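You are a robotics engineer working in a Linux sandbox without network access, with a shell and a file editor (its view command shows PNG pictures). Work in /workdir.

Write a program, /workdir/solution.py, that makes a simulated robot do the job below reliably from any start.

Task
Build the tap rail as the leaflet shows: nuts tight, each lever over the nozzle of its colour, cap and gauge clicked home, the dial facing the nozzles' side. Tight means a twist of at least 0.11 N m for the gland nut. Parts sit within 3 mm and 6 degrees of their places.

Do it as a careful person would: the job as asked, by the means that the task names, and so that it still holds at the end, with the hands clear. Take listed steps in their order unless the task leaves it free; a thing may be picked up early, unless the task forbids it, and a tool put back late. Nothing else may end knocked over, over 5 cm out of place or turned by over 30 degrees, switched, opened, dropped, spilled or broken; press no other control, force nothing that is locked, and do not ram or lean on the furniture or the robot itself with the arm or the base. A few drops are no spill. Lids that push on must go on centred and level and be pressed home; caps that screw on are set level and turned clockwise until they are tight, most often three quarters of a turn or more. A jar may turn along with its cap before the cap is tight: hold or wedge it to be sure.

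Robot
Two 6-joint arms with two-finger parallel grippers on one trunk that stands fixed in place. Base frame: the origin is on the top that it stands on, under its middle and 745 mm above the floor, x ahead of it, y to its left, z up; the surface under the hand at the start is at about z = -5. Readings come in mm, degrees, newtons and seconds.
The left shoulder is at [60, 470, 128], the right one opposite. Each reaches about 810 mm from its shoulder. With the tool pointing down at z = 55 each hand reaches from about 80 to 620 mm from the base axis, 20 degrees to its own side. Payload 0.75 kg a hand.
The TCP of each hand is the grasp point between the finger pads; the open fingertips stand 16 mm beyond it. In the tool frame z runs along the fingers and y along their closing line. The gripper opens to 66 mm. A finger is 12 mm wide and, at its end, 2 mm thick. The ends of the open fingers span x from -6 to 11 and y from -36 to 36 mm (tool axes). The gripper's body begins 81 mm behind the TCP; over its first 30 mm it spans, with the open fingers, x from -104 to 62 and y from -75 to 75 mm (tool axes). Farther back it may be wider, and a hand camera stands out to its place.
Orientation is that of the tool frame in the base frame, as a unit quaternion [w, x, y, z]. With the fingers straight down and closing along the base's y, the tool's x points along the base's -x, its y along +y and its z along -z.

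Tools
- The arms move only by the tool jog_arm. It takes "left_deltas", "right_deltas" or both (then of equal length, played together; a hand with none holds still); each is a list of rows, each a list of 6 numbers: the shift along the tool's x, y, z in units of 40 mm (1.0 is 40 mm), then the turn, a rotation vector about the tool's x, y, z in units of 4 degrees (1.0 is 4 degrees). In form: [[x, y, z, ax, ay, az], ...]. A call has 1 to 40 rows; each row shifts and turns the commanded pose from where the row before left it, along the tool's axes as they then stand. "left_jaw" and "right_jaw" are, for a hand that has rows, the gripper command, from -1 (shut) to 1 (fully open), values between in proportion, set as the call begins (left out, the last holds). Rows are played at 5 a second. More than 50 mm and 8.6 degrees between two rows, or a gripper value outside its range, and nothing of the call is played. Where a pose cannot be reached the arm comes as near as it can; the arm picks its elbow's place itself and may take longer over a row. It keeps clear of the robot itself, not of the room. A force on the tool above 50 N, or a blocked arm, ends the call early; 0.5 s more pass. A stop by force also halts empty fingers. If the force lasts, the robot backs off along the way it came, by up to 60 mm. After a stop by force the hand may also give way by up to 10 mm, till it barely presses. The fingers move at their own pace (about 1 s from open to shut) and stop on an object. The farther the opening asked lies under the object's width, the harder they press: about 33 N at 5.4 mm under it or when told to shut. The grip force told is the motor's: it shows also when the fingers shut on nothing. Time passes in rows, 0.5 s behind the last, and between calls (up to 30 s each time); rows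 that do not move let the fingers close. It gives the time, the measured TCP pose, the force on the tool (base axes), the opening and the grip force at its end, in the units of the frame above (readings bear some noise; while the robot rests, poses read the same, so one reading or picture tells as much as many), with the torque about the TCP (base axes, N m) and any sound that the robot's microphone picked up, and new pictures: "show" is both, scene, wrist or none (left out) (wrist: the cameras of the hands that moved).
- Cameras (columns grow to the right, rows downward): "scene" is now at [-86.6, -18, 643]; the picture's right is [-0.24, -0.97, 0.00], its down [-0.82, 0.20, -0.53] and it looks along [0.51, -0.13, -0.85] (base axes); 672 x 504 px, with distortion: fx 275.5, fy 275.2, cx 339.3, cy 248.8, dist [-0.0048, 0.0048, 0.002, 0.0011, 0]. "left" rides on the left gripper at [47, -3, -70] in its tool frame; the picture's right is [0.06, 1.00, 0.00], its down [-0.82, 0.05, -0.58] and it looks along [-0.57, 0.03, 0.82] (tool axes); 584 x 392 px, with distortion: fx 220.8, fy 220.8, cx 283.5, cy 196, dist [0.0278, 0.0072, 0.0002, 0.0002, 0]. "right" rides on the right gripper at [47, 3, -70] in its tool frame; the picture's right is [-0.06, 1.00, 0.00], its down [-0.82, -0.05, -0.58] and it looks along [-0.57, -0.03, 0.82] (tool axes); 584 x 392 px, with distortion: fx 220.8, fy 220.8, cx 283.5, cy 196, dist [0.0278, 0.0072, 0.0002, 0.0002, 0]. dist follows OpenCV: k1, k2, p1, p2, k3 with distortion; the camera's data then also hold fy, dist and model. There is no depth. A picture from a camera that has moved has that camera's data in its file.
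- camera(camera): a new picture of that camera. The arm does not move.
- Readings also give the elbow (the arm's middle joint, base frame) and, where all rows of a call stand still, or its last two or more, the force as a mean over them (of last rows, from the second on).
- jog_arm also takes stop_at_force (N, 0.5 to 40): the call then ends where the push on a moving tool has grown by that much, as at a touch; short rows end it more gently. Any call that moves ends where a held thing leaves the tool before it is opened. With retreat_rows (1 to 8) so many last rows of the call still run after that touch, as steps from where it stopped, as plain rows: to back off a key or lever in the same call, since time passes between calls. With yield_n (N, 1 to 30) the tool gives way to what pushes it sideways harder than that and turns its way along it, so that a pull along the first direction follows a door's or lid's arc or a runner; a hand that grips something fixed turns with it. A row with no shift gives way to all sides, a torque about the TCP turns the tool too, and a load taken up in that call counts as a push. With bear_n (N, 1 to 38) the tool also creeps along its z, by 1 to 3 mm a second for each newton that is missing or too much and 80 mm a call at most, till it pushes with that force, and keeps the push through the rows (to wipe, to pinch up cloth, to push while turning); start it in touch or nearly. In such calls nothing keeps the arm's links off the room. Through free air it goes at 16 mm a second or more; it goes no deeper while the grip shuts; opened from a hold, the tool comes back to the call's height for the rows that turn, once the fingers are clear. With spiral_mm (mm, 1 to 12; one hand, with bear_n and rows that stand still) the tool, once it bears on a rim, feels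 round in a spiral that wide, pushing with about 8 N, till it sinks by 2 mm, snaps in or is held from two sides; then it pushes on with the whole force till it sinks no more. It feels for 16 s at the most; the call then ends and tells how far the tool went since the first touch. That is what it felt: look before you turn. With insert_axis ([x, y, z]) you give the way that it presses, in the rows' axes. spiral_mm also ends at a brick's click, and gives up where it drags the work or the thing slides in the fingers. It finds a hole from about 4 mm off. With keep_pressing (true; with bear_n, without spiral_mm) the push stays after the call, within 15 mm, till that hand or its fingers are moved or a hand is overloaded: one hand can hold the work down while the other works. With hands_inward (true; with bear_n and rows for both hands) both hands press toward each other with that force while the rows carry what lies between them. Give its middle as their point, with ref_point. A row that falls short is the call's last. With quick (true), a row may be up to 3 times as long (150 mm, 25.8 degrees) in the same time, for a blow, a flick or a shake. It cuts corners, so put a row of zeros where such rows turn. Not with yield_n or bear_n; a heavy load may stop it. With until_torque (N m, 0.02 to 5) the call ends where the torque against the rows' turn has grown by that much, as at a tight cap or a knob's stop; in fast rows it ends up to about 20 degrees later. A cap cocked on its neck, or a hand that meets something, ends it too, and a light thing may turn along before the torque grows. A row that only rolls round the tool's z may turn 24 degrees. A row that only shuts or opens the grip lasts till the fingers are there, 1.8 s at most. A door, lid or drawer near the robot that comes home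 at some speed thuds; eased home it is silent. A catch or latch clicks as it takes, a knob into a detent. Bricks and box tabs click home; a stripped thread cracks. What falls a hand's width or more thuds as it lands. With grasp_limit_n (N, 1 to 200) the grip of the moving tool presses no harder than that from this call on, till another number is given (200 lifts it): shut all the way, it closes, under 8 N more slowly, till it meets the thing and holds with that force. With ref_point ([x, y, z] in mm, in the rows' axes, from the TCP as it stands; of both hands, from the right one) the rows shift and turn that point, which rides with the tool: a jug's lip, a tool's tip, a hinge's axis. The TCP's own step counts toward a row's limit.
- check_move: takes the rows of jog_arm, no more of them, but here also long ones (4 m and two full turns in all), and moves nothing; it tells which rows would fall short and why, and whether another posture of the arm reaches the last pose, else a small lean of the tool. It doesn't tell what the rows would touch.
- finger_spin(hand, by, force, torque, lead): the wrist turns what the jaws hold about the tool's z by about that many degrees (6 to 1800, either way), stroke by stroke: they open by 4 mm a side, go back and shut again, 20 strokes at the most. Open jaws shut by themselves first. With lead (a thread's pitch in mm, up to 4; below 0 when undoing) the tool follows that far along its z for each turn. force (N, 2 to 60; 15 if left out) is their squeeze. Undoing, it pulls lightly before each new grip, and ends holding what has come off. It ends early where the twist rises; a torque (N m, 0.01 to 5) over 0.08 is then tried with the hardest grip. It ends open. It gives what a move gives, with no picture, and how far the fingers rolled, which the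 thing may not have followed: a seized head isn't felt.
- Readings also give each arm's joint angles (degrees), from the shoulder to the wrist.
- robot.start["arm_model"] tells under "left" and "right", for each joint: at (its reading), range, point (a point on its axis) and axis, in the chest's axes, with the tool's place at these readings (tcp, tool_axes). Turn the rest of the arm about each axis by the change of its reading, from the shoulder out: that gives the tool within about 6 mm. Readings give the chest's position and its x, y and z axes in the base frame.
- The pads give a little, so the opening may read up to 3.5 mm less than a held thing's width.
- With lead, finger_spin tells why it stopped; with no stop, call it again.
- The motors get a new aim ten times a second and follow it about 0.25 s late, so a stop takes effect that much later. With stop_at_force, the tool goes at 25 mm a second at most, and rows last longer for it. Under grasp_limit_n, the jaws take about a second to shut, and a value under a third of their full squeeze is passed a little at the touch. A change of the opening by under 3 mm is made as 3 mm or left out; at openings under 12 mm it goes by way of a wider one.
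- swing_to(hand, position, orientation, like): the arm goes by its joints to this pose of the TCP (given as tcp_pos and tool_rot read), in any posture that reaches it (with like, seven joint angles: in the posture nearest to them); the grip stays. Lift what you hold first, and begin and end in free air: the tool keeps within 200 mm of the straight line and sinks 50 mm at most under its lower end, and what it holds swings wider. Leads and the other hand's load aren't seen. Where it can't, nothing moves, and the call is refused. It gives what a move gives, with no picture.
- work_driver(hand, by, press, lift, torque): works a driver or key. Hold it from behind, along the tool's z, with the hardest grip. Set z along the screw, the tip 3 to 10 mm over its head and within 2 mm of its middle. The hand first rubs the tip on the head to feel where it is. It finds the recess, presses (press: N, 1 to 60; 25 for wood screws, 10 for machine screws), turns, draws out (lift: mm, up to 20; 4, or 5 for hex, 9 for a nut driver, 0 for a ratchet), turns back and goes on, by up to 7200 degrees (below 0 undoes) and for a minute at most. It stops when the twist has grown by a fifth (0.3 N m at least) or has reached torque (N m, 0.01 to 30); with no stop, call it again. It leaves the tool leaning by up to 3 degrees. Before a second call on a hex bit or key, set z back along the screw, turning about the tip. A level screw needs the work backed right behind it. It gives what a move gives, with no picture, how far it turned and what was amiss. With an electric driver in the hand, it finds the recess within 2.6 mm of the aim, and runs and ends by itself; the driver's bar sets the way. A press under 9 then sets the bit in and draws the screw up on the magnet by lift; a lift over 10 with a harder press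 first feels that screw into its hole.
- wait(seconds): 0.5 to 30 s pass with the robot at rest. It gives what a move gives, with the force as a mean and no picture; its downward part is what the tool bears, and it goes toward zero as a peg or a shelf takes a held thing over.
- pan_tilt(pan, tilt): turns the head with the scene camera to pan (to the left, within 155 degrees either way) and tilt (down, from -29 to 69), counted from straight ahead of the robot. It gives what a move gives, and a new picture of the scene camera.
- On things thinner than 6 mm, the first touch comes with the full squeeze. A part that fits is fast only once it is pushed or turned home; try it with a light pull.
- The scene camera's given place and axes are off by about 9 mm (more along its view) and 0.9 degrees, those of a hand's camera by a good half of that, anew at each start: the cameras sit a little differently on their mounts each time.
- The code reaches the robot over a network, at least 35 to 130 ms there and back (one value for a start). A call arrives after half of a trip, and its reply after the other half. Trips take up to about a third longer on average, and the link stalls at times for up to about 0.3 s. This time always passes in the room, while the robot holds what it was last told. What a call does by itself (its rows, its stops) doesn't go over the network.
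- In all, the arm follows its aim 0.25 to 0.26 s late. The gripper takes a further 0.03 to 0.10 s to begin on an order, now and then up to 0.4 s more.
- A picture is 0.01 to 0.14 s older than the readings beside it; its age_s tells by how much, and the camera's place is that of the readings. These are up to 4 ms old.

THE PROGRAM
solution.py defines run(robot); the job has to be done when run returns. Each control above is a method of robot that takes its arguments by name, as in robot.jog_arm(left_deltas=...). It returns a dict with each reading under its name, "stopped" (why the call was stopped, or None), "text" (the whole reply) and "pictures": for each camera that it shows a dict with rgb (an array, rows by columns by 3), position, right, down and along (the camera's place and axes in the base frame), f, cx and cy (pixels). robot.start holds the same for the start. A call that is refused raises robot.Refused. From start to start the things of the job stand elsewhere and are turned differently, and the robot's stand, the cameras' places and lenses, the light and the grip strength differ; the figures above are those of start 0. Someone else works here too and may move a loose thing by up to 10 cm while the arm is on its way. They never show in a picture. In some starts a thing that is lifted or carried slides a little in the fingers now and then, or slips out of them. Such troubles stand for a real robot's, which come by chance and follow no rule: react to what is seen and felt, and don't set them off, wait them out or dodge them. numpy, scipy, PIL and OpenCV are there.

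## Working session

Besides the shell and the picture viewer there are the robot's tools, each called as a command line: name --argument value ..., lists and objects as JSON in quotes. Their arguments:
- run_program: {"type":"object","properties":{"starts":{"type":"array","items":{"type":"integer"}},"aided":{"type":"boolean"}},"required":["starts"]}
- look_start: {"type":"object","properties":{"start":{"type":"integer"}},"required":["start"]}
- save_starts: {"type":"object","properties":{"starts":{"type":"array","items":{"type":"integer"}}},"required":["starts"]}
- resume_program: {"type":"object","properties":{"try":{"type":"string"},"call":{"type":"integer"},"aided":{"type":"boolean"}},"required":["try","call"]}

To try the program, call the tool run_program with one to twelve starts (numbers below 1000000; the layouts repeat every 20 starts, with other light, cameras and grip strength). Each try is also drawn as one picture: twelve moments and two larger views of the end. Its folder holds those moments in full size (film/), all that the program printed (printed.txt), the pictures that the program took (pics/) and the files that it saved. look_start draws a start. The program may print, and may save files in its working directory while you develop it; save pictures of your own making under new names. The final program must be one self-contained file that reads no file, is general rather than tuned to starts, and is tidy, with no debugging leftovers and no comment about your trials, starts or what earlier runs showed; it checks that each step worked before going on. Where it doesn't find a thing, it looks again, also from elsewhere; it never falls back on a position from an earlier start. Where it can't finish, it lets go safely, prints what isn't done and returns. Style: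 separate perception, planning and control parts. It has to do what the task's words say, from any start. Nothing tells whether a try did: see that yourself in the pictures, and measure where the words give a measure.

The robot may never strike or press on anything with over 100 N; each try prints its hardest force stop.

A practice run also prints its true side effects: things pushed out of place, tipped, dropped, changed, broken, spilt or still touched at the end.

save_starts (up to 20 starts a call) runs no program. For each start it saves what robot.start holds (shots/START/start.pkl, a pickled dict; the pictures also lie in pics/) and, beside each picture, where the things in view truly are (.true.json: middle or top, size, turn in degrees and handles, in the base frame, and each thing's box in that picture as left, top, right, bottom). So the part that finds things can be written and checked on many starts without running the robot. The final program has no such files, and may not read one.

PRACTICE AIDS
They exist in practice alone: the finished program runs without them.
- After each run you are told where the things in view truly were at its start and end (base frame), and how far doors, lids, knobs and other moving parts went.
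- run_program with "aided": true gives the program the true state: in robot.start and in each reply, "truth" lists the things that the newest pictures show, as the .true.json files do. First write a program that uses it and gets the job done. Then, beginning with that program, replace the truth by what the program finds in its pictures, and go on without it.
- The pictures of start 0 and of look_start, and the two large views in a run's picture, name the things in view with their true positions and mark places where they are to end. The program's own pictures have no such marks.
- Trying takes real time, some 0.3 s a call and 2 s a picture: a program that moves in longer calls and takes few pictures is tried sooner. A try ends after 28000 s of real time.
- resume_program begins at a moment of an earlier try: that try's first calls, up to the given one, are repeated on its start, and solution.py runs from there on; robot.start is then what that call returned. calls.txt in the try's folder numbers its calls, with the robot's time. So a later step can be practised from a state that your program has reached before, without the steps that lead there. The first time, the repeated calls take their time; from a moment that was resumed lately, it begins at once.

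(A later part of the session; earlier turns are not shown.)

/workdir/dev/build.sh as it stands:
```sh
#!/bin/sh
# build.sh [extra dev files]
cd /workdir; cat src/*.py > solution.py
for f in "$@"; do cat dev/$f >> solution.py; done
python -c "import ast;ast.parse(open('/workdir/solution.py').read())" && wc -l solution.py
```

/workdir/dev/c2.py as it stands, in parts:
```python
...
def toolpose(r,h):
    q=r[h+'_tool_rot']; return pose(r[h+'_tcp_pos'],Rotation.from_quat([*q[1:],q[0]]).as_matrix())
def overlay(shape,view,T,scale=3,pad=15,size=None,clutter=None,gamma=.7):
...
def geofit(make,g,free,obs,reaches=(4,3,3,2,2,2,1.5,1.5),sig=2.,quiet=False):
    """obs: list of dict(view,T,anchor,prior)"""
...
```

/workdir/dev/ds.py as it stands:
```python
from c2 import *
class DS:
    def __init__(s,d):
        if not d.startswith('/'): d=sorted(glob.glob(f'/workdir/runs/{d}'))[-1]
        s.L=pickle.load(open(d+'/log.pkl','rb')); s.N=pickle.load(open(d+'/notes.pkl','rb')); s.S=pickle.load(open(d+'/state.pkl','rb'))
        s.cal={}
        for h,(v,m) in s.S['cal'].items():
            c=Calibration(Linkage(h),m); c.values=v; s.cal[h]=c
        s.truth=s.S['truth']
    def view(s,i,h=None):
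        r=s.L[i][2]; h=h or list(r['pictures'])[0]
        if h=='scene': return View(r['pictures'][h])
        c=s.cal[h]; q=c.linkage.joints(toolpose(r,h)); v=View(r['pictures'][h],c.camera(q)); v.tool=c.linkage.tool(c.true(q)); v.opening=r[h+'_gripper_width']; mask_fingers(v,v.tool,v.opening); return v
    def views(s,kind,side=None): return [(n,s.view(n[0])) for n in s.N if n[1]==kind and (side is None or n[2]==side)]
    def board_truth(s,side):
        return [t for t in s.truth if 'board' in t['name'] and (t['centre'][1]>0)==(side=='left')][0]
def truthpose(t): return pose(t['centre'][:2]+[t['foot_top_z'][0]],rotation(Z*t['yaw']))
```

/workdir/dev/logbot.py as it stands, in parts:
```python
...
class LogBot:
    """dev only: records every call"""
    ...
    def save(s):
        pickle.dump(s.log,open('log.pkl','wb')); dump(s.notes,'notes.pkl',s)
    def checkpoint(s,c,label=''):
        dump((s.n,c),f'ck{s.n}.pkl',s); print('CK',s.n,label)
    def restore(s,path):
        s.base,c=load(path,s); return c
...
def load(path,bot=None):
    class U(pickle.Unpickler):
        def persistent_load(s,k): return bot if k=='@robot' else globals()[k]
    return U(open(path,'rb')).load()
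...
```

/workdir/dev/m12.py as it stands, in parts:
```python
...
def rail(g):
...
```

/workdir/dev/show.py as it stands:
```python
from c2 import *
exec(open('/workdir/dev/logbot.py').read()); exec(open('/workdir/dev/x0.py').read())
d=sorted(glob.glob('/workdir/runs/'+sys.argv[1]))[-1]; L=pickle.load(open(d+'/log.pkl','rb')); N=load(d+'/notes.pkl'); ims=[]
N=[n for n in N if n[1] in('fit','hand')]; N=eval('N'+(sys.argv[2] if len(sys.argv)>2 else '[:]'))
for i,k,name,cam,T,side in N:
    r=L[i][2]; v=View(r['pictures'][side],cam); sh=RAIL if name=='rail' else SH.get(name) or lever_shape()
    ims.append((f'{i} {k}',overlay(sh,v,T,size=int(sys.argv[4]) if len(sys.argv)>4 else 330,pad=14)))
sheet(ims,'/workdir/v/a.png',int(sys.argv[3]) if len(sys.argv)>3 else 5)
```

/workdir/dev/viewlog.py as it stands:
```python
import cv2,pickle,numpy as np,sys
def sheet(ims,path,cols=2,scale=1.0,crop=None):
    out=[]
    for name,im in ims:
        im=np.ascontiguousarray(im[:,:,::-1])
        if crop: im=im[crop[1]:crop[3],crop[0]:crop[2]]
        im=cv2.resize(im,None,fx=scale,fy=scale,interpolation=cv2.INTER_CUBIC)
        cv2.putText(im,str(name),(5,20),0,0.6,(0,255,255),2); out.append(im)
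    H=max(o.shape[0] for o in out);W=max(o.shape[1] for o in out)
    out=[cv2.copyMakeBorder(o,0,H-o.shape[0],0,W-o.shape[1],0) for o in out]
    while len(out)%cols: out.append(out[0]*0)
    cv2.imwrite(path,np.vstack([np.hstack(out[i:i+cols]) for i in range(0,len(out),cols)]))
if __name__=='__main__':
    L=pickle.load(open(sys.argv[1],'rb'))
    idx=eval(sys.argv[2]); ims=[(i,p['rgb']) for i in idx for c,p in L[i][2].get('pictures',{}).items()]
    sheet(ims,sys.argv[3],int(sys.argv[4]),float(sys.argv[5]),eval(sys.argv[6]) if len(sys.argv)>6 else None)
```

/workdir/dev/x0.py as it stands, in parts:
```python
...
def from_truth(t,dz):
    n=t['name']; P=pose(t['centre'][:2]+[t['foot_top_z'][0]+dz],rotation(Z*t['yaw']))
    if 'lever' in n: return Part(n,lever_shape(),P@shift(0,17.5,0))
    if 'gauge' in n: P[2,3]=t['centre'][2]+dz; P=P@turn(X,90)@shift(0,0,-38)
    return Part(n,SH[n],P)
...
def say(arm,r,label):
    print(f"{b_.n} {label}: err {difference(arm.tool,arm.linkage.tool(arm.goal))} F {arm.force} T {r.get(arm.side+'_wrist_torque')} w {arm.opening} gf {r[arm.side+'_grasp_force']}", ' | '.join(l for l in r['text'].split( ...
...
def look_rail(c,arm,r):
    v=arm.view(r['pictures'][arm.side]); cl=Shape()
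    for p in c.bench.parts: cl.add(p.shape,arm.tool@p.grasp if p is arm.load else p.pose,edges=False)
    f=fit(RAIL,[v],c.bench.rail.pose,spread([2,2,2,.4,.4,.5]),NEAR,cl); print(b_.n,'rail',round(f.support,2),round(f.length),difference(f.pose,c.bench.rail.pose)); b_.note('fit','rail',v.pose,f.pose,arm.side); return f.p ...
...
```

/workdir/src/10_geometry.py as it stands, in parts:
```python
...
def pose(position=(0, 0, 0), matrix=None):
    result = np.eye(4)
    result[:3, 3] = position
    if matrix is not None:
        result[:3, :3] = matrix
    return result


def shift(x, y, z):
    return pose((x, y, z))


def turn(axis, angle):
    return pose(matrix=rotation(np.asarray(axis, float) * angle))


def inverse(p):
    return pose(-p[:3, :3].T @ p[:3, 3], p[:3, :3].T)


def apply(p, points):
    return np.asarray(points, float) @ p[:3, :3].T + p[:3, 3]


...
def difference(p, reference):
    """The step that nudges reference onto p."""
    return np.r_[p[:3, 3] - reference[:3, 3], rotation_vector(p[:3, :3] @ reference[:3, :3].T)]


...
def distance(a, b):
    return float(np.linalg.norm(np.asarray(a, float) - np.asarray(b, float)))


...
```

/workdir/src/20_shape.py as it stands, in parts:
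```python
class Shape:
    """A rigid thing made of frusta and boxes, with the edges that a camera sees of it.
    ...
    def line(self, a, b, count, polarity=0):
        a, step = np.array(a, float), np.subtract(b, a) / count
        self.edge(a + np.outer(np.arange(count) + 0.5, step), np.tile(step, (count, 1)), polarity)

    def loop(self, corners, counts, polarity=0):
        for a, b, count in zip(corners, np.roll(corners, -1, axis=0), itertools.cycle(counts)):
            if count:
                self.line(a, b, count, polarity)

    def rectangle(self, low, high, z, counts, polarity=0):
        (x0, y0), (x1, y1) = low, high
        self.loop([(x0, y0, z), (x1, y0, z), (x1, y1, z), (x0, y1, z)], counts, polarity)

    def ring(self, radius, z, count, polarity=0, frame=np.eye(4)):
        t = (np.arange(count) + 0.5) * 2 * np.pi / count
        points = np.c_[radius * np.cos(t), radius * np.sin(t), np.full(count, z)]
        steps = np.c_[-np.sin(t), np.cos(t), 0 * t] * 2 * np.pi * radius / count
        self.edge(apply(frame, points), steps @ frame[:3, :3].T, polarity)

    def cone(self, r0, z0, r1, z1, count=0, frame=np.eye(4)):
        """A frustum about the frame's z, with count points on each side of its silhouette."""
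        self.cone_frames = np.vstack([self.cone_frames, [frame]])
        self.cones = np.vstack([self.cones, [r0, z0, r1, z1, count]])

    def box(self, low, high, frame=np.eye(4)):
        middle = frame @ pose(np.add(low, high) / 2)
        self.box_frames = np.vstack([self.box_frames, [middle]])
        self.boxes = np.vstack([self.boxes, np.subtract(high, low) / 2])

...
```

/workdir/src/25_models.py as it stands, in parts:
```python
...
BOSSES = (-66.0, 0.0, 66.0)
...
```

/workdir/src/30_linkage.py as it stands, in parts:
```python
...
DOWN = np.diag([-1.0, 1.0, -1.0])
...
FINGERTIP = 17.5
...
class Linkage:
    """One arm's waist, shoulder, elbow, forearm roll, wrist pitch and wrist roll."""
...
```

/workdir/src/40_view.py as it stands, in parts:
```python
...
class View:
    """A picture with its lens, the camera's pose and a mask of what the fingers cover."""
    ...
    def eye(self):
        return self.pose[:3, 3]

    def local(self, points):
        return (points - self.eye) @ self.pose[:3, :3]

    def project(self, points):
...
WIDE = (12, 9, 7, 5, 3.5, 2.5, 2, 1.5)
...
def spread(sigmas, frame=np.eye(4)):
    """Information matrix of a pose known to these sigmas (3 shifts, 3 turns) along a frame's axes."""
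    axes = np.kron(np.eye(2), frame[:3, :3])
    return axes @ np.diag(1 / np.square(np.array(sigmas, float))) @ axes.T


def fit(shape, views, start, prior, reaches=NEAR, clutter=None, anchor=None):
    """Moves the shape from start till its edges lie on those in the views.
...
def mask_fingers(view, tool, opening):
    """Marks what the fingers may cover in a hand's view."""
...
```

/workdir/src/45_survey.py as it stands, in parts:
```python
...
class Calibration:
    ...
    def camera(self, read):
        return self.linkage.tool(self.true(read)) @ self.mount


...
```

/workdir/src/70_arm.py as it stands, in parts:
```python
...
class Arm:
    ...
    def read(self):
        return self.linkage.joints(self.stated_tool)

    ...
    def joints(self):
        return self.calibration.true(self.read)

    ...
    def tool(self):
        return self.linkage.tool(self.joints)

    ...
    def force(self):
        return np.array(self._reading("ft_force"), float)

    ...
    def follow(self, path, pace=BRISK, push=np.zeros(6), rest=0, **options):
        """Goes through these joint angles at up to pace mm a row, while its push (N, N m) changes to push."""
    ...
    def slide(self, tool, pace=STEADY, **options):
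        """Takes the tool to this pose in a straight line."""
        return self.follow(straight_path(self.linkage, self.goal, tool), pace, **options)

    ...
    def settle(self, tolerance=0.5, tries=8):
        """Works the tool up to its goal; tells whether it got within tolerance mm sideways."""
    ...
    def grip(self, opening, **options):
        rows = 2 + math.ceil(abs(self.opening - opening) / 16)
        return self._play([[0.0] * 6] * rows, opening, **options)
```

```bash
cd /workdir && cat > dev/x3.py <<'EOF'

def run(robot):
    global b_
    b=b_=LogBot(robot)
    try:
        c=b.restore('/workdir/runs/010_start1/ck149.pkl'); c.link.reading=robot.start; arm=c.arms['left']; nut=arm.load
        site=c.bench.rail.pose@shift(BOSSES[0],0,0); print(difference(nut.grasp,pose((0,0,FINGERTIP+3),DOWN)))
        def roll_to(a,z,**k):
            q=arm.linkage.joints(site@shift(0,0,z)@pose((0,0,3+FINGERTIP),DOWN)); q[5]=a; return arm.follow([q],**k)
        def tr():
            r=b.camera(camera='left'); print([(t['centre'],t['yaw'],t['tilt'],t['foot_top_z']) for t in r['truth'] if distance(t['centre'][:2],(210,-25))<30 and 'leaf' not in t['name']])
        def pos(): return (apply(inverse(site)@arm.tool,(0,0,FINGERTIP+3))).round(1)
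        roll_to(arm.goal[5],49,pace=5); roll_to(-150,49); tr(); done=0
        for stroke in range(4):
            arm.grip(0,grasp_limit_n=14); out=[]
            for a in range(-125,151,25):
                r=roll_to(a,48-stroke,pace=25); tq=r['left_wrist_torque'][2]; out.append(f"{tq:.2f}/{pos()[2]:.1f}/{arm.force[2]:.0f}"+str(r.get('sound','')))
                if tq>.2: done+=1
                if done>=3: break
            print(stroke,out,pos(),arm.opening,r['left_grasp_force']); say(arm,r,'end'); tr()
            arm.grip(48)
            if done>=3: break
            roll_to(-150,48-stroke); arm.settle(.8,2)
        arm.load=None; nut.pose=site@shift(0,0,47)
        r=arm.slide(shift(0,0,55)@arm.linkage.tool(arm.goal),show='wrist',rest=1); tr(); look_rail(c,arm,r); b.checkpoint(c,'tight')
    finally: b.save()
EOF
sh dev/build.sh logbot.py x0.py x3.py
```

```text
1265 solution.py
```

resume_program --try "010_start1" --call 149 --aided true

```text
start 1: the program crashed; ended at 253 s after 2 calls; force stops 0; side effects: none; picture: runs/012_start1/film.png
truly, at the start (base frame, mm): tap rail middle [272.0, -47.0, 27.0], turned -19.0 degrees; taper plug middle [352.0, 256.0, 37.0], turned 84.0 degrees; red tap lever middle [466.0, -436.0, 17.0], turned -90.0 degrees; taper plug middle [409.0, 171.0, 37.0], turned -136.0 degrees; yellow tap lever middle [221.0, -253.0, 9.0], turned -97.0 degrees; taper plug middle [366.0, 177.0, 37.0], turned -51.0 degrees; blue tap lever middle [393.0, -270.0, 17.0], turned -59.0 degrees; gland nut middle [272.0, 319.0, 14.0], turned 13.0 degrees; gland nut middle [390.0, 318.0, 17.0], turned 46.0 degrees; gland nut middle [248.0, 117.0, 17.0], turned 10.0 degrees; blanking cap middle [153.0, 225.0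, 10.0], turned 27.0 degrees; pressure gauge middle [326.0, -438.0, 21.0], turned 129.0 degrees; tap rail parts board middle [363.0, -351.0, 12.0], turned -90.0 degrees; tap rail parts board middle [311.0, 215.0, 13.0], turned -87.0 degrees; tap rail leaflet middle [585.0, -80.0, 132.0], turned -86.0 degrees
truly, at the end (base frame, mm): tap rail middle [273.0, -36.0, 27.0], turned -23.0 degrees; taper plug middle [212.0, -11.0, 56.0], turned -18.0 degrees; red tap lever middle [466.0, -436.0, 17.0], turned -90.0 degrees; yellow tap lever middle [221.0, -253.0, 9.0], turned -97.0 degrees; blue tap lever middle [393.0, -270.0, 17.0], turned -59.0 degrees; gland nut middle [272.0, 319.0, 14.0], turned 13.0 degrees; gland nut middle [390.0, 318.0, 17.0], turned 46.0 degrees; gland nut middle [212.0, -10.0, 56.0], turned -36.0 degrees; blanking cap middle [153.0, 225.0, 10.0], turned 27.0 degrees; pressure gauge middle [326.0, -438.0, 21.0], turned 129.0 degrees; tap rail parts board middle [311.0, 215.0, 13.0], turned -87.0 degrees; tap rail parts board middle [363.0, -351.0, 12.0], turned -90.0 degrees; tap rail leaflet middle [585.0, -80.0, 132.0], turned -86.0 degrees
[  0.89  -0.18   0.32  -3.48   4.54 -74.82]
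Traceback (most recent call last):
  File "solution.py", line 1252, in run
    roll_to(arm.goal[5],49,pace=5); roll_to(-150,49); tr(); done=0
                                    ~~~~~~~^^^^^^^^^
  File "solution.py", line 1248, in roll_to
    q=arm.linkage.joints(site@shift(0,0,z)@pose((0,0,3+FINGERTIP),DOWN)); q[5]=a; return arm.follow([q],**k)
                                                                                         ~~~~~~~~~~^^^^^^^^^
  File "solution.py", line 1037, in follow
    return self._play(rows + [[0.0] * 6] * rest, **options)
           ~~~~~~~~~~^^^^^^^^^^^^^^^^^^^^^^^^^^^^^^^^^^^^^^
  File "solution.py", line 1015, in _play
    raise Setback(f"the {self.side} arm was stopped: {reply['stopped'] or 'out of reach'}")
<run_path>.Setback: the left arm was stopped: stopped in row 21 (left hand): the held thing left the tool; the commanded pose is now the measured one
```

```bash
cd /workdir/dev && python - <<'EOF'
from c2 import *
A=pickle.load(open('../runs/010_start1/log.pkl','rb')); lk=Linkage('left')
def p(n,x): r=x[2]; print(n,x[0],r.get('t'),r.get('left_tcp_pos'),lk.joints(toolpose(r,'left')) if 'left_tcp_pos' in r else '',r.get('left_ft_force'),r.get('left_gripper_width'),np.sum(x[1].get('left_deltas',[[0]]),0))
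for x in A[-4:]: p('010',x)
for d in('011','012'):
    B=pickle.load(open(f'../runs/{d}_start1/log.pkl','rb'))
    for x in B[:3]: p(d,x)
print(np.array(B[2][1]['left_deltas'])[::4])
EOF
tail -4 ../runs/012_start1/calls.txt | cut -c1-200
```

```text
010 jog_arm 244.1 [205.7, -28.2, 73.6] [-72.72  33.09  71.19  -2.69  71.65   8.3 ] [0.4, -1.9, 5.0] 34.9 [ 0.01  0.    0.1  -0.    0.   -0.01]
010 jog_arm 245.3 [205.7, -28.1, 73.5] [-72.7   32.96  71.44  -2.74  71.37   8.34] [1.0, -3.3, 13.6] 34.9 [ 0.01  0.    0.1  -0.    0.   -0.01]
010 jog_arm 246.3 [205.7, -28.1, 73.5] [-72.71  32.78  71.77  -2.71  70.97   8.33] [-0.1, -0.3, 15.8] 34.9 [ 0.01  0.    0.07 -0.    0.   -0.  ]
010 camera None None  None None [0]
011 start 246.3 [205.7, -27.8, 70.4] [-72.74  32.93  72.11  -2.62  70.54   8.3 ] [-0.3, -2.4, 14.6] 34.9 [0]
011 jog_arm 247.3 [205.8, -27.8, 70.5] [-72.73  32.93  72.09  -2.62  70.56   8.31] [-0.8, 2.7, -8.4] 34.9 [-0.12 -0.   -0.43 -0.05 -0.38  0.02]
011 finger_spin 318.0 [203.4, -28.8, 69.0] [-73.28  32.35  73.45  -1.89  68.73 144.19] [-1.2, 2.2, 1.1] 66.0 [0]
012 start 246.3 [205.9, -27.9, 70.1] [-72.72  32.98  72.09  -2.62  70.52   8.32] [-0.1, -0.5, 14.4] 34.9 [0]
012 jog_arm 247.9 [205.9, -28.3, 70.0] [-72.69  34.89  68.67  -2.68  74.53   8.33] [-1.8, 4.7, -1.3] 34.9 [-0.07  0.01 -0.18  0.05  0.59  0.04]
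012 jog_arm 252.9 [195.2, -34.7, 70.6] [ -73.9    35.33   67.8    -3.     74.65 -140.47] [0.5, -3.8, 0.6] 0.0 [  0.     0.     0.    -0.     0.   -38.93]
[[ 0.    0.    0.   -0.   -0.   -0.69]
 [ 0.    0.    0.   -0.    0.   -1.94]
 [ 0.    0.    0.   -0.    0.   -1.94]
 [ 0.    0.    0.   -0.   -0.   -1.94]
 [ 0.    0.    0.   -0.   -0.   -1.94]
 [ 0.    0.   -0.   -0.    0.   -1.3 ]]
148 246.3 s jog_arm
149 246.3 s camera
150 247.9 s jog_arm
151 252.9 s jog_arm
```

View /workdir/runs/012_start1/film.png

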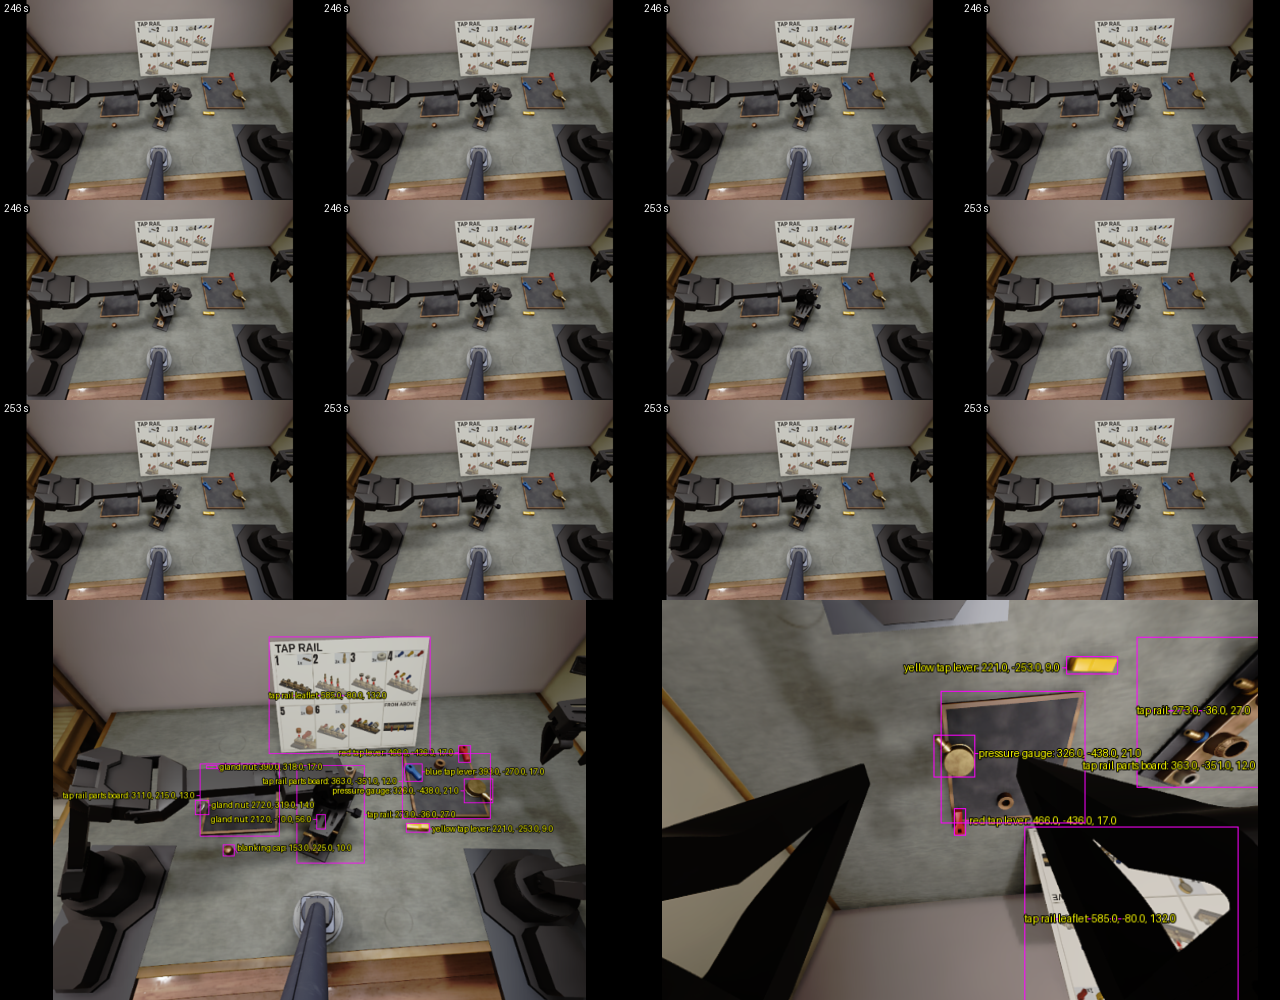

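```bash
cd /workdir/dev && sed -n 1,12p ../runs/010_start1/printed.txt | cut -c1-150; python show.py 010_start1 "[:]" 3 560
```

```text
yaw (np.float64(17.949353690284788), 285, 42.100014542055376, 3.0000000000000746)
78 refit gland nut 0.75 [-2.71 -2.88 -1.18  0.76  0.09  0.18]
80 refit gland nut 0.64 [ 0.22 -0.7   0.25  0.02 -0.32 -0.11]
81 down: err [-0.   -1.41  2.52 -0.36 -0.03  0.2 ] F [ 0.2 -1.   2.6] T [0.13, 0.14, 0.03] w 54.1 gf 0.0 
85 settle False 4: err [-0.66  0.47 -1.22  0.17  0.16 -0.06] F [-0.4  2.1 -1.2] T [0.08, -0.02, -0.06] w 54.1 gf 0.0 
86 grip: err [-0.98  0.18 -1.34  0.08  0.23 -0.06] F [-1.7  4.6  0.1] T [-0.14, -0.06, -0.01] w 35.0 gf 30.1 
87 lift: err [-1.42 -0.67 -0.93  0.26  0.21 -0.32] F [ 0.4 -0.4 -5.5] T [-0.12, -0.07, 0.01] w 35.0 gf 30.0 
87 inhand 0.67 [ 1.15 -1.08 -1.84  0.57  1.48 -0.23]
yaw (np.float64(20.90418619106939), 15, 30.889469954266644, 13.426502052712365)
88 over: err [-2.2   2.06 -3.77  0.53  0.38 -0.34] F [-1.7  5.7 -1.1] T [-0.13, -0.01, 0.0] w 34.9 gf 30.1 
88 inhand 0.68 [ 0.27  0.03  3.13 -0.28  1.58  0.27]
88 rail 0.78 901 [-0.22 -0.44  0.9   0.12 -0.05  0.1 ]
```

View /workdir/v/a.png

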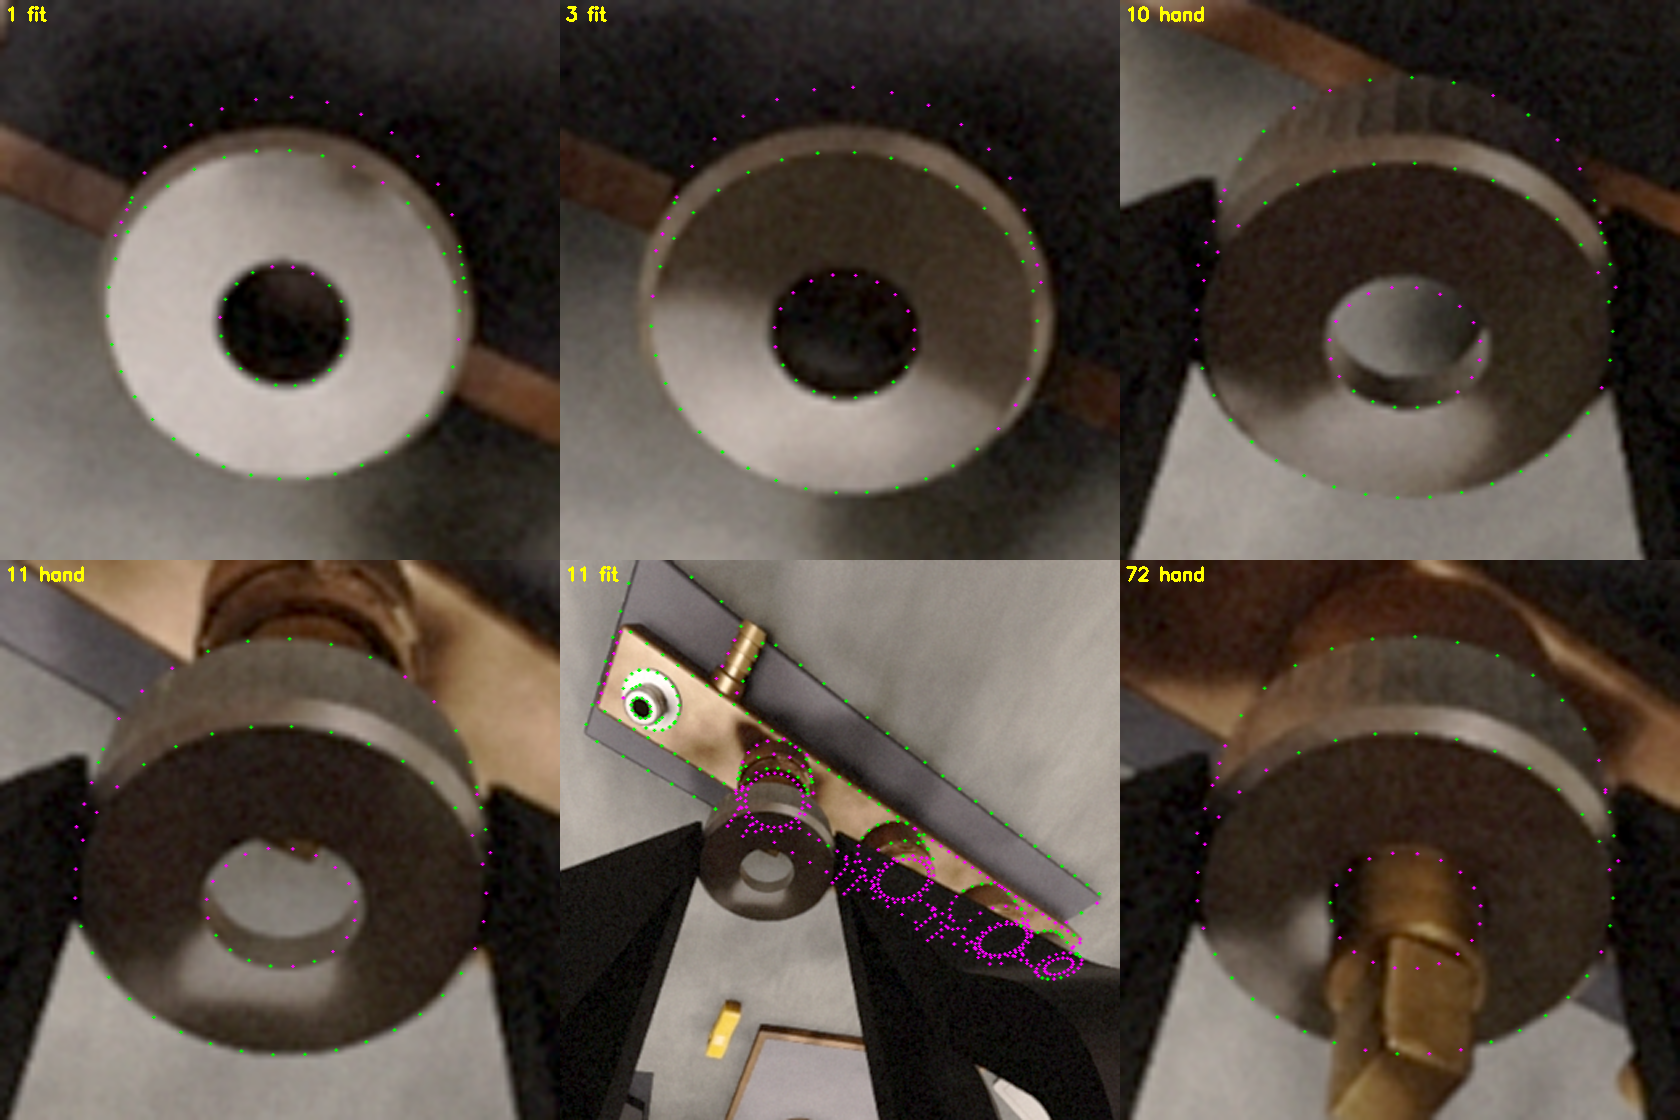

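```bash
cd /workdir/dev && python - <<'EOF'
from ds import *
ims=[]
for st in(0,3):
    D=DS(f'008_start{st}')
    for n,v in D.views('close'):
        t=n[3]
        if any(k in t['name'] for k in('cap','gauge','yellow','red')) or (st==3 and 'plug' in t['name'] and t['tilt']>10):
            p=np.array(t['centre'],float)+[0,0,-3.5]; u=v.project(p).astype(int); r=int(max(t['size'])*.62*220/v.local(p)[2])+6
            im=cv2.getRectSubPix(v.rgb,(2*r,2*r),(float(u[0]),float(u[1]))); im=(255*(im/255.)**.7).astype(np.uint8)
            ims.append((f'{st}:{n[0]}',cv2.resize(im,(300,300),interpolation=cv2.INTER_CUBIC)))
sheet(ims,'../v/a.png',6)
EOF
```

```text
(no output)
```

View /workdir/v/a.png

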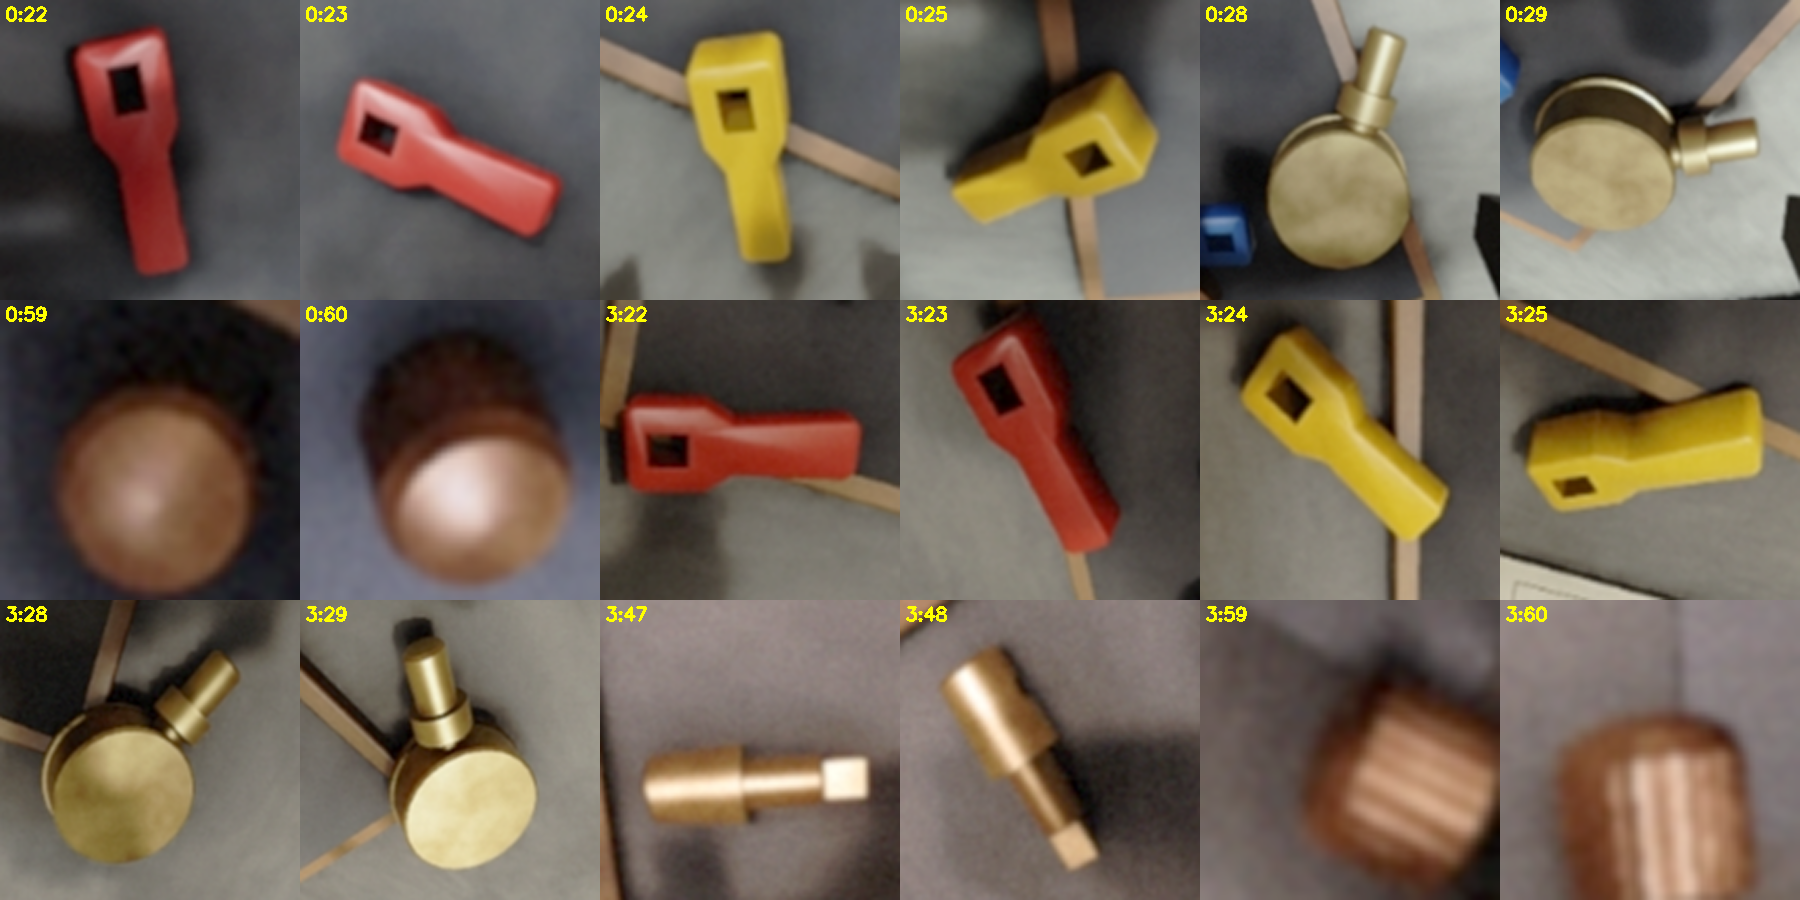

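```bash
cd /workdir/dev && cat > m18.py <<'EOF'
from ds import *
exec(open('/workdir/dev/logbot.py').read()); exec(open('/workdir/dev/x0.py').read())
def gather(runs,key,skip=()):
    obs=[]
    for d in runs:
        d=sorted(glob.glob('/workdir/runs/'+d))[-1]; L=pickle.load(open(d+'/log.pkl','rb'))
        for n in load(d+'/notes.pkl'):
            if n[1] in('fit','hand') and key in n[2] and n[0] not in skip:
                i,k,name,cam,T,side=n; r=L[i][2]; v=View(r['pictures'][side],cam)
                mount=cam if k=='hand' else None
                if k=='hand': mask_fingers(v,np.eye(4),r[side+'_gripper_width'])
                obs.append(dict(view=v,T=T,anchor=T,prior=spread([3,3,3,4,4,8] if k=='hand' else [3,3,1.5,1,1,8]),i=i))
    return obs
def plug(g):
    G=type('G',(),g); s=Shape(); s.cone(G.r0,0,G.r1,G.z1,8); s.ring(G.r0,0,20); s.ring(G.r1,G.z1,24); s.cone(G.r2,G.z1,G.r2,G.z2,7); s.ring(G.r2,G.z2,14);s.ring(G.r2,G.z1,14)
    a=G.a; s.box((-a,-a,G.z2),(a,a,55)); s.rectangle((-a,-a),(a,a),55,[4]); s.rectangle((-a,-a),(a,a),G.z2,[3])
    for x in(-a,a):
        for y in(-a,a): s.line((x,y,G.z2),(x,y,55),4)
    return s
def nut(g):
    G=type('G',(),g); s=Shape(); s.cone(18,0,18,G.zc,4); s.cone(18,G.zc,G.r1,14); s.ring(G.r0,0,36); s.ring(18,G.zc,36); s.ring(G.r1,14,36); s.ring(G.rh,14,20,0); return s
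if __name__=='__main__':
    ims=[]
    for key,mk,g,runs,skip in(('nut',nut,dict(zc=12,r0=18,r1=16.5,rh=6.7),['010*'],(72,)),('plug',plug,dict(r0=8.3,r1=10,z1=24.5,r2=5.8,z2=45,a=3.8),['009*'],(50,77))):
        obs=gather(runs,key,skip); g=geofit(mk,g,list(g),obs,reaches=(6,5,4,4,3,3,2,2,2,1.5,1.5)); print([difference(o['T'],o['anchor']).round(1).tolist() for o in obs][:5])
        ims+=[(o['i'],overlay(mk(g),o['view'],o['T'],size=400)) for o in obs[:4]]
    sheet(ims,'../v/a.png',4)
EOF
python m18.py
```

```text
zc=12.15(0.1) r0=17.82(0.1) r1=16.71(0.0) rh=6.62(0.0) support [0.76 0.85 0.86 0.87]
[[-0.5, 0.9, 2.0, -0.2, 0.1, 0.1], [-0.5, 1.2, 2.4, -0.2, -0.4, -0.3], [0.5, -0.1, -1.0, 1.1, -1.4, -0.2], [0.4, 0.1, -0.9, 0.2, -1.6, -0.2]]
r0=8.69(0.1) r1=10.11(0.1) z1=24.03(0.3) r2=6.13(0.1) z2=44.64(0.2) a=3.71(0.0) support [0.72 0.74 0.57 0.64 0.67 0.48 0.46 0.42 0.54 0.46]
[[0.7, 0.1, -0.4, 0.3, -1.0, 2.7], [0.5, -0.3, -0.1, -0.6, -0.6, 3.1], [-1.4, -0.2, 2.4, -0.0, -0.3, -6.7], [-0.7, -0.2, -0.1, 0.1, -1.0, -3.8], [-0.2, 0.1, -2.3, -0.6, -2.2, -7.6]]
```

View /workdir/v/a.png

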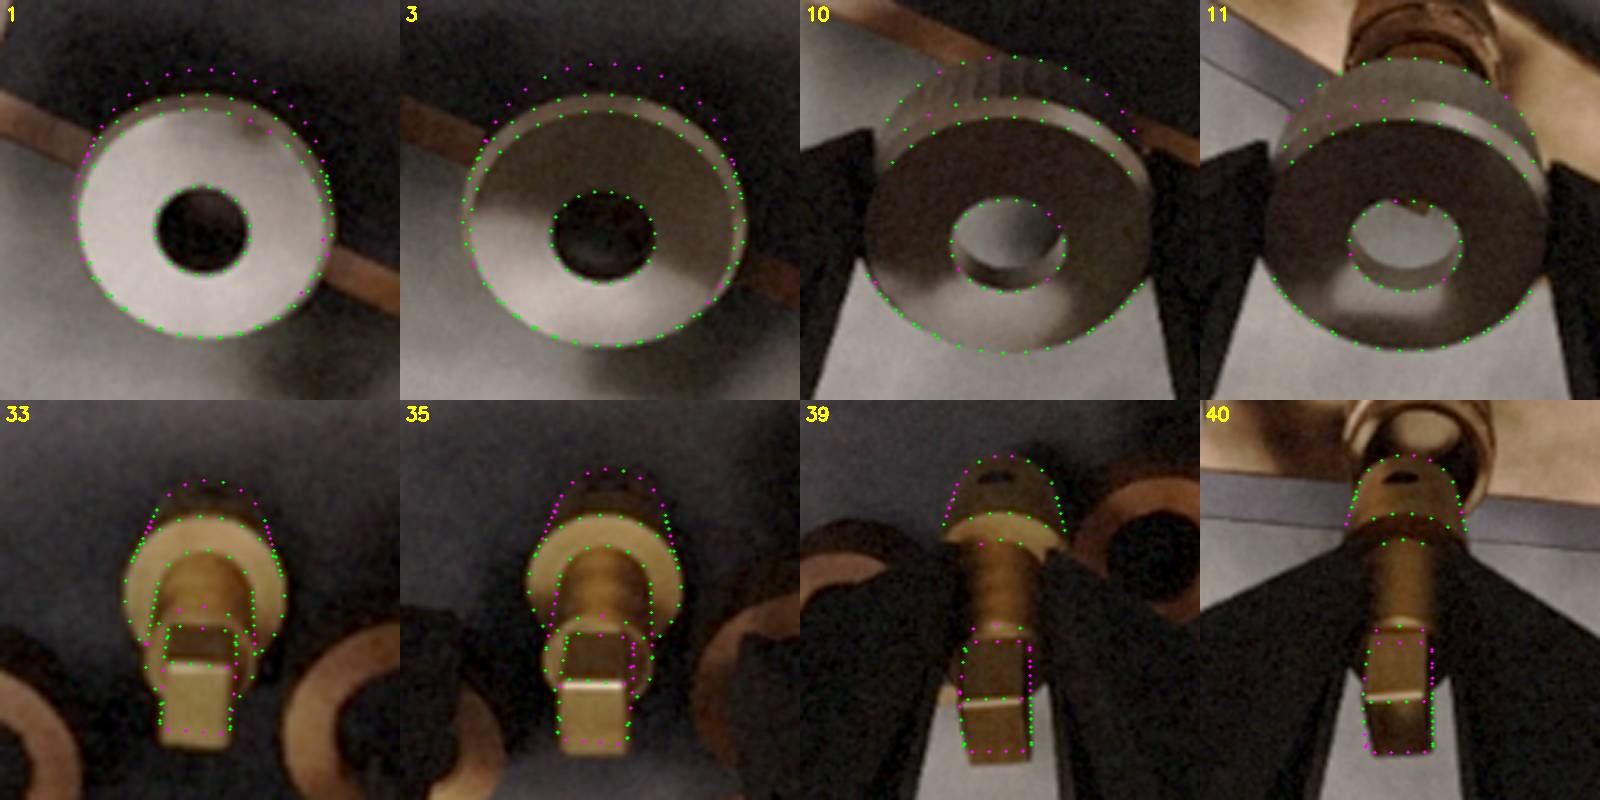

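```bash
cd /workdir/dev && cat > m19.py <<'EOF'
from m18 import *
def plug(g):
    G=type('G',(),g); s=Shape(); s.cone(G.r0,0,G.r1,G.z1,8); s.ring(G.r0,0,20); s.ring(G.r1,G.z1,24); s.cone(G.r2,G.z1,G.r2,G.z2,7); s.ring(G.r2,G.z2,14);s.ring(G.r2,G.z1,14)
    a,b=G.a,G.b; s.box((-a,-b,G.z2),(a,b,G.z3)); s.rectangle((-a,-b),(a,b),G.z3,[4,5]); s.rectangle((-a,-b),(a,b),G.z2,[3])
    for x in(-a,a):
        for y in(-b,b): s.line((x,y,G.z2),(x,y,G.z3),4)
    return s
def lever(g):
    G=type('G',(),g); s=Shape()
    s.box((-G.w,-G.y1,0),(G.w,G.y0,14)); s.box((-G.v,-G.y3,G.k),(G.v,-G.y1,14-G.k))
    side=[(G.w,G.y0,0),(G.w,-G.y1,0),(G.v,-G.y2,G.k),(G.u,-G.y3,G.l)]; plan=side+[(-x,y,z) for x,y,z in side[::-1]]
    for top in(0,1): s.loop([(x,y,14-z-G.e if top else z+G.e) for x,y,z in plan],[7,3,10,5,10,3,7,7])
    for f in shift(0,0,14),turn(Y,180): s.loop(apply(f,[(-G.a,-G.b,0),(G.a,-G.b,0),(G.a,G.b,0),(-G.a,G.b,0)]),[4,5],1)
    return s
def cap(g):
    G=type('G',(),g); s=Shape(); s.cone(G.r,0,G.r,G.z1,6); s.cone(G.r,G.z1,G.r1,G.h,0); s.ring(G.r,0,28); s.ring(G.r,G.z1,28); s.ring(G.r1,G.h,24); return s
def gauge(g):
    G=type('G',(),g); s=Shape(); F=shift(0,0,G.c)@turn(X,-90)
    s.cone(G.r,-G.t,G.r,G.t,5,F); s.cone(G.rb,-G.t,G.rb,-G.t+G.tb,0,F); s.ring(G.rb,-G.t,44,0,F); s.ring(G.r,G.t,44,0,F)
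    s.cone(G.r0,0,G.r0,G.z0,6); s.ring(G.r0,0,12); s.cone(G.r1,G.z0,G.r1,G.z1,4); s.ring(G.r1,G.z0,16);s.ring(G.r1,G.z1,16); s.cone(G.r2,G.z1,G.r2,28,0); return s
def closeups(key,mk,g,starts=(0,3),maxtilt=100):
    obs=[]
    for st in starts:
        D=DS(f'*_start{st}' if isinstance(st,str) else f'008_start{st}'); dz=D.S['rail'][2,3]-[t for t in D.truth if t['name']=='tap rail'][0]['foot_top_z'][0]
        for n,v in D.views('close'):
            t=n[3]
            if key in t['name'] and (t['tilt']==0 or (key=='gauge' and t['tilt']==90)):
                T=from_truth(t,dz).pose; pr=spread([4,4,1,.6,.6,4]); f=max((fit(mk(g),[v],shift(x,y,0)@T,pr,WIDE[2:]) for x in(-4,0,4) for y in(-4,0,4)),key=lambda f:f.support)
                obs.append(dict(view=v,T=f.pose,anchor=pose(np.r_[f.pose[:2,3],T[2,3]],T[:3,:3]),prior=pr,i=f'{st}:{n[0]}'))
    return obs
if __name__=='__main__':
    ims=[]
    for key,mk,g,fixed in(('plug',plug,dict(r0=8.6,r1=10,z1=24,r2=6,z2=45,z3=55,a=3.5,b=4.5),['z3']),('lever',lever,dict(w=9.8,y0=10.5,y1=7.7,y2=14.6,y3=45,v=5.8,u=6.7,k=0,l=0,e=.3,a=3.8,b=4.8),['y0']),('cap',cap,dict(r=10.8,z1=17,r1=8.5,h=20),['h']),('gauge',gauge,dict(c=51.3,r=23.8,t=11,tb=3,rb=24.8,r0=6,z0=16,r1=9,z1=24,r2=5),['t','tb','r2'])):
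        obs=(gather(['009*'],key,(50,77)) if key=='plug' else [])+closeups(key,mk,g); print(key); g=geofit(mk,g,[k for k in g if k not in fixed],obs,reaches=(4,4,3,3,2,2,2,1.5,1.5))
        ims+=[(o['i'],overlay(mk(g),o['view'],o['T'],size=330,pad=6)) for o in (obs[::3] if key=='plug' else obs)[:5 if key in('plug','lever') else 2 if key=='cap' else 3]]
    sheet(ims,'../v/a.png',5)
EOF
python m19.py
```

```text
plug
r0=8.60(0.1) r1=10.17(0.0) z1=23.95(0.2) r2=6.03(0.0) z2=44.74(0.1) a=3.39(0.0) b=4.61(0.0) support [0.79 0.73 0.73 0.8  0.8  0.51 0.55 0.57 0.78 0.58 0.78 0.74 0.77 0.8  0.71 0.69 0.7  0.62 0.68 0.65]
lever
w=9.90(0.1) y1=8.83(0.3) y2=16.06(0.3) y3=46.25(0.2) v=5.82(0.1) u=6.81(0.1) k=-0.28(0.2) l=-0.01(0.3) e=0.45(0.1) a=3.82(0.1) b=5.09(0.1) support [0.76 0.83 0.73 0.81 0.81 0.71 0.82 0.65]
cap
r=11.30(0.1) z1=15.07(0.4) r1=8.09(0.2) support [0.42 0.69]
gauge
c=51.82(0.3) r=23.53(0.1) rb=23.44(0.2) r0=6.12(0.1) z0=16.24(0.2) r1=9.02(0.1) z1=24.22(0.2) support [0.81 0.75]
```

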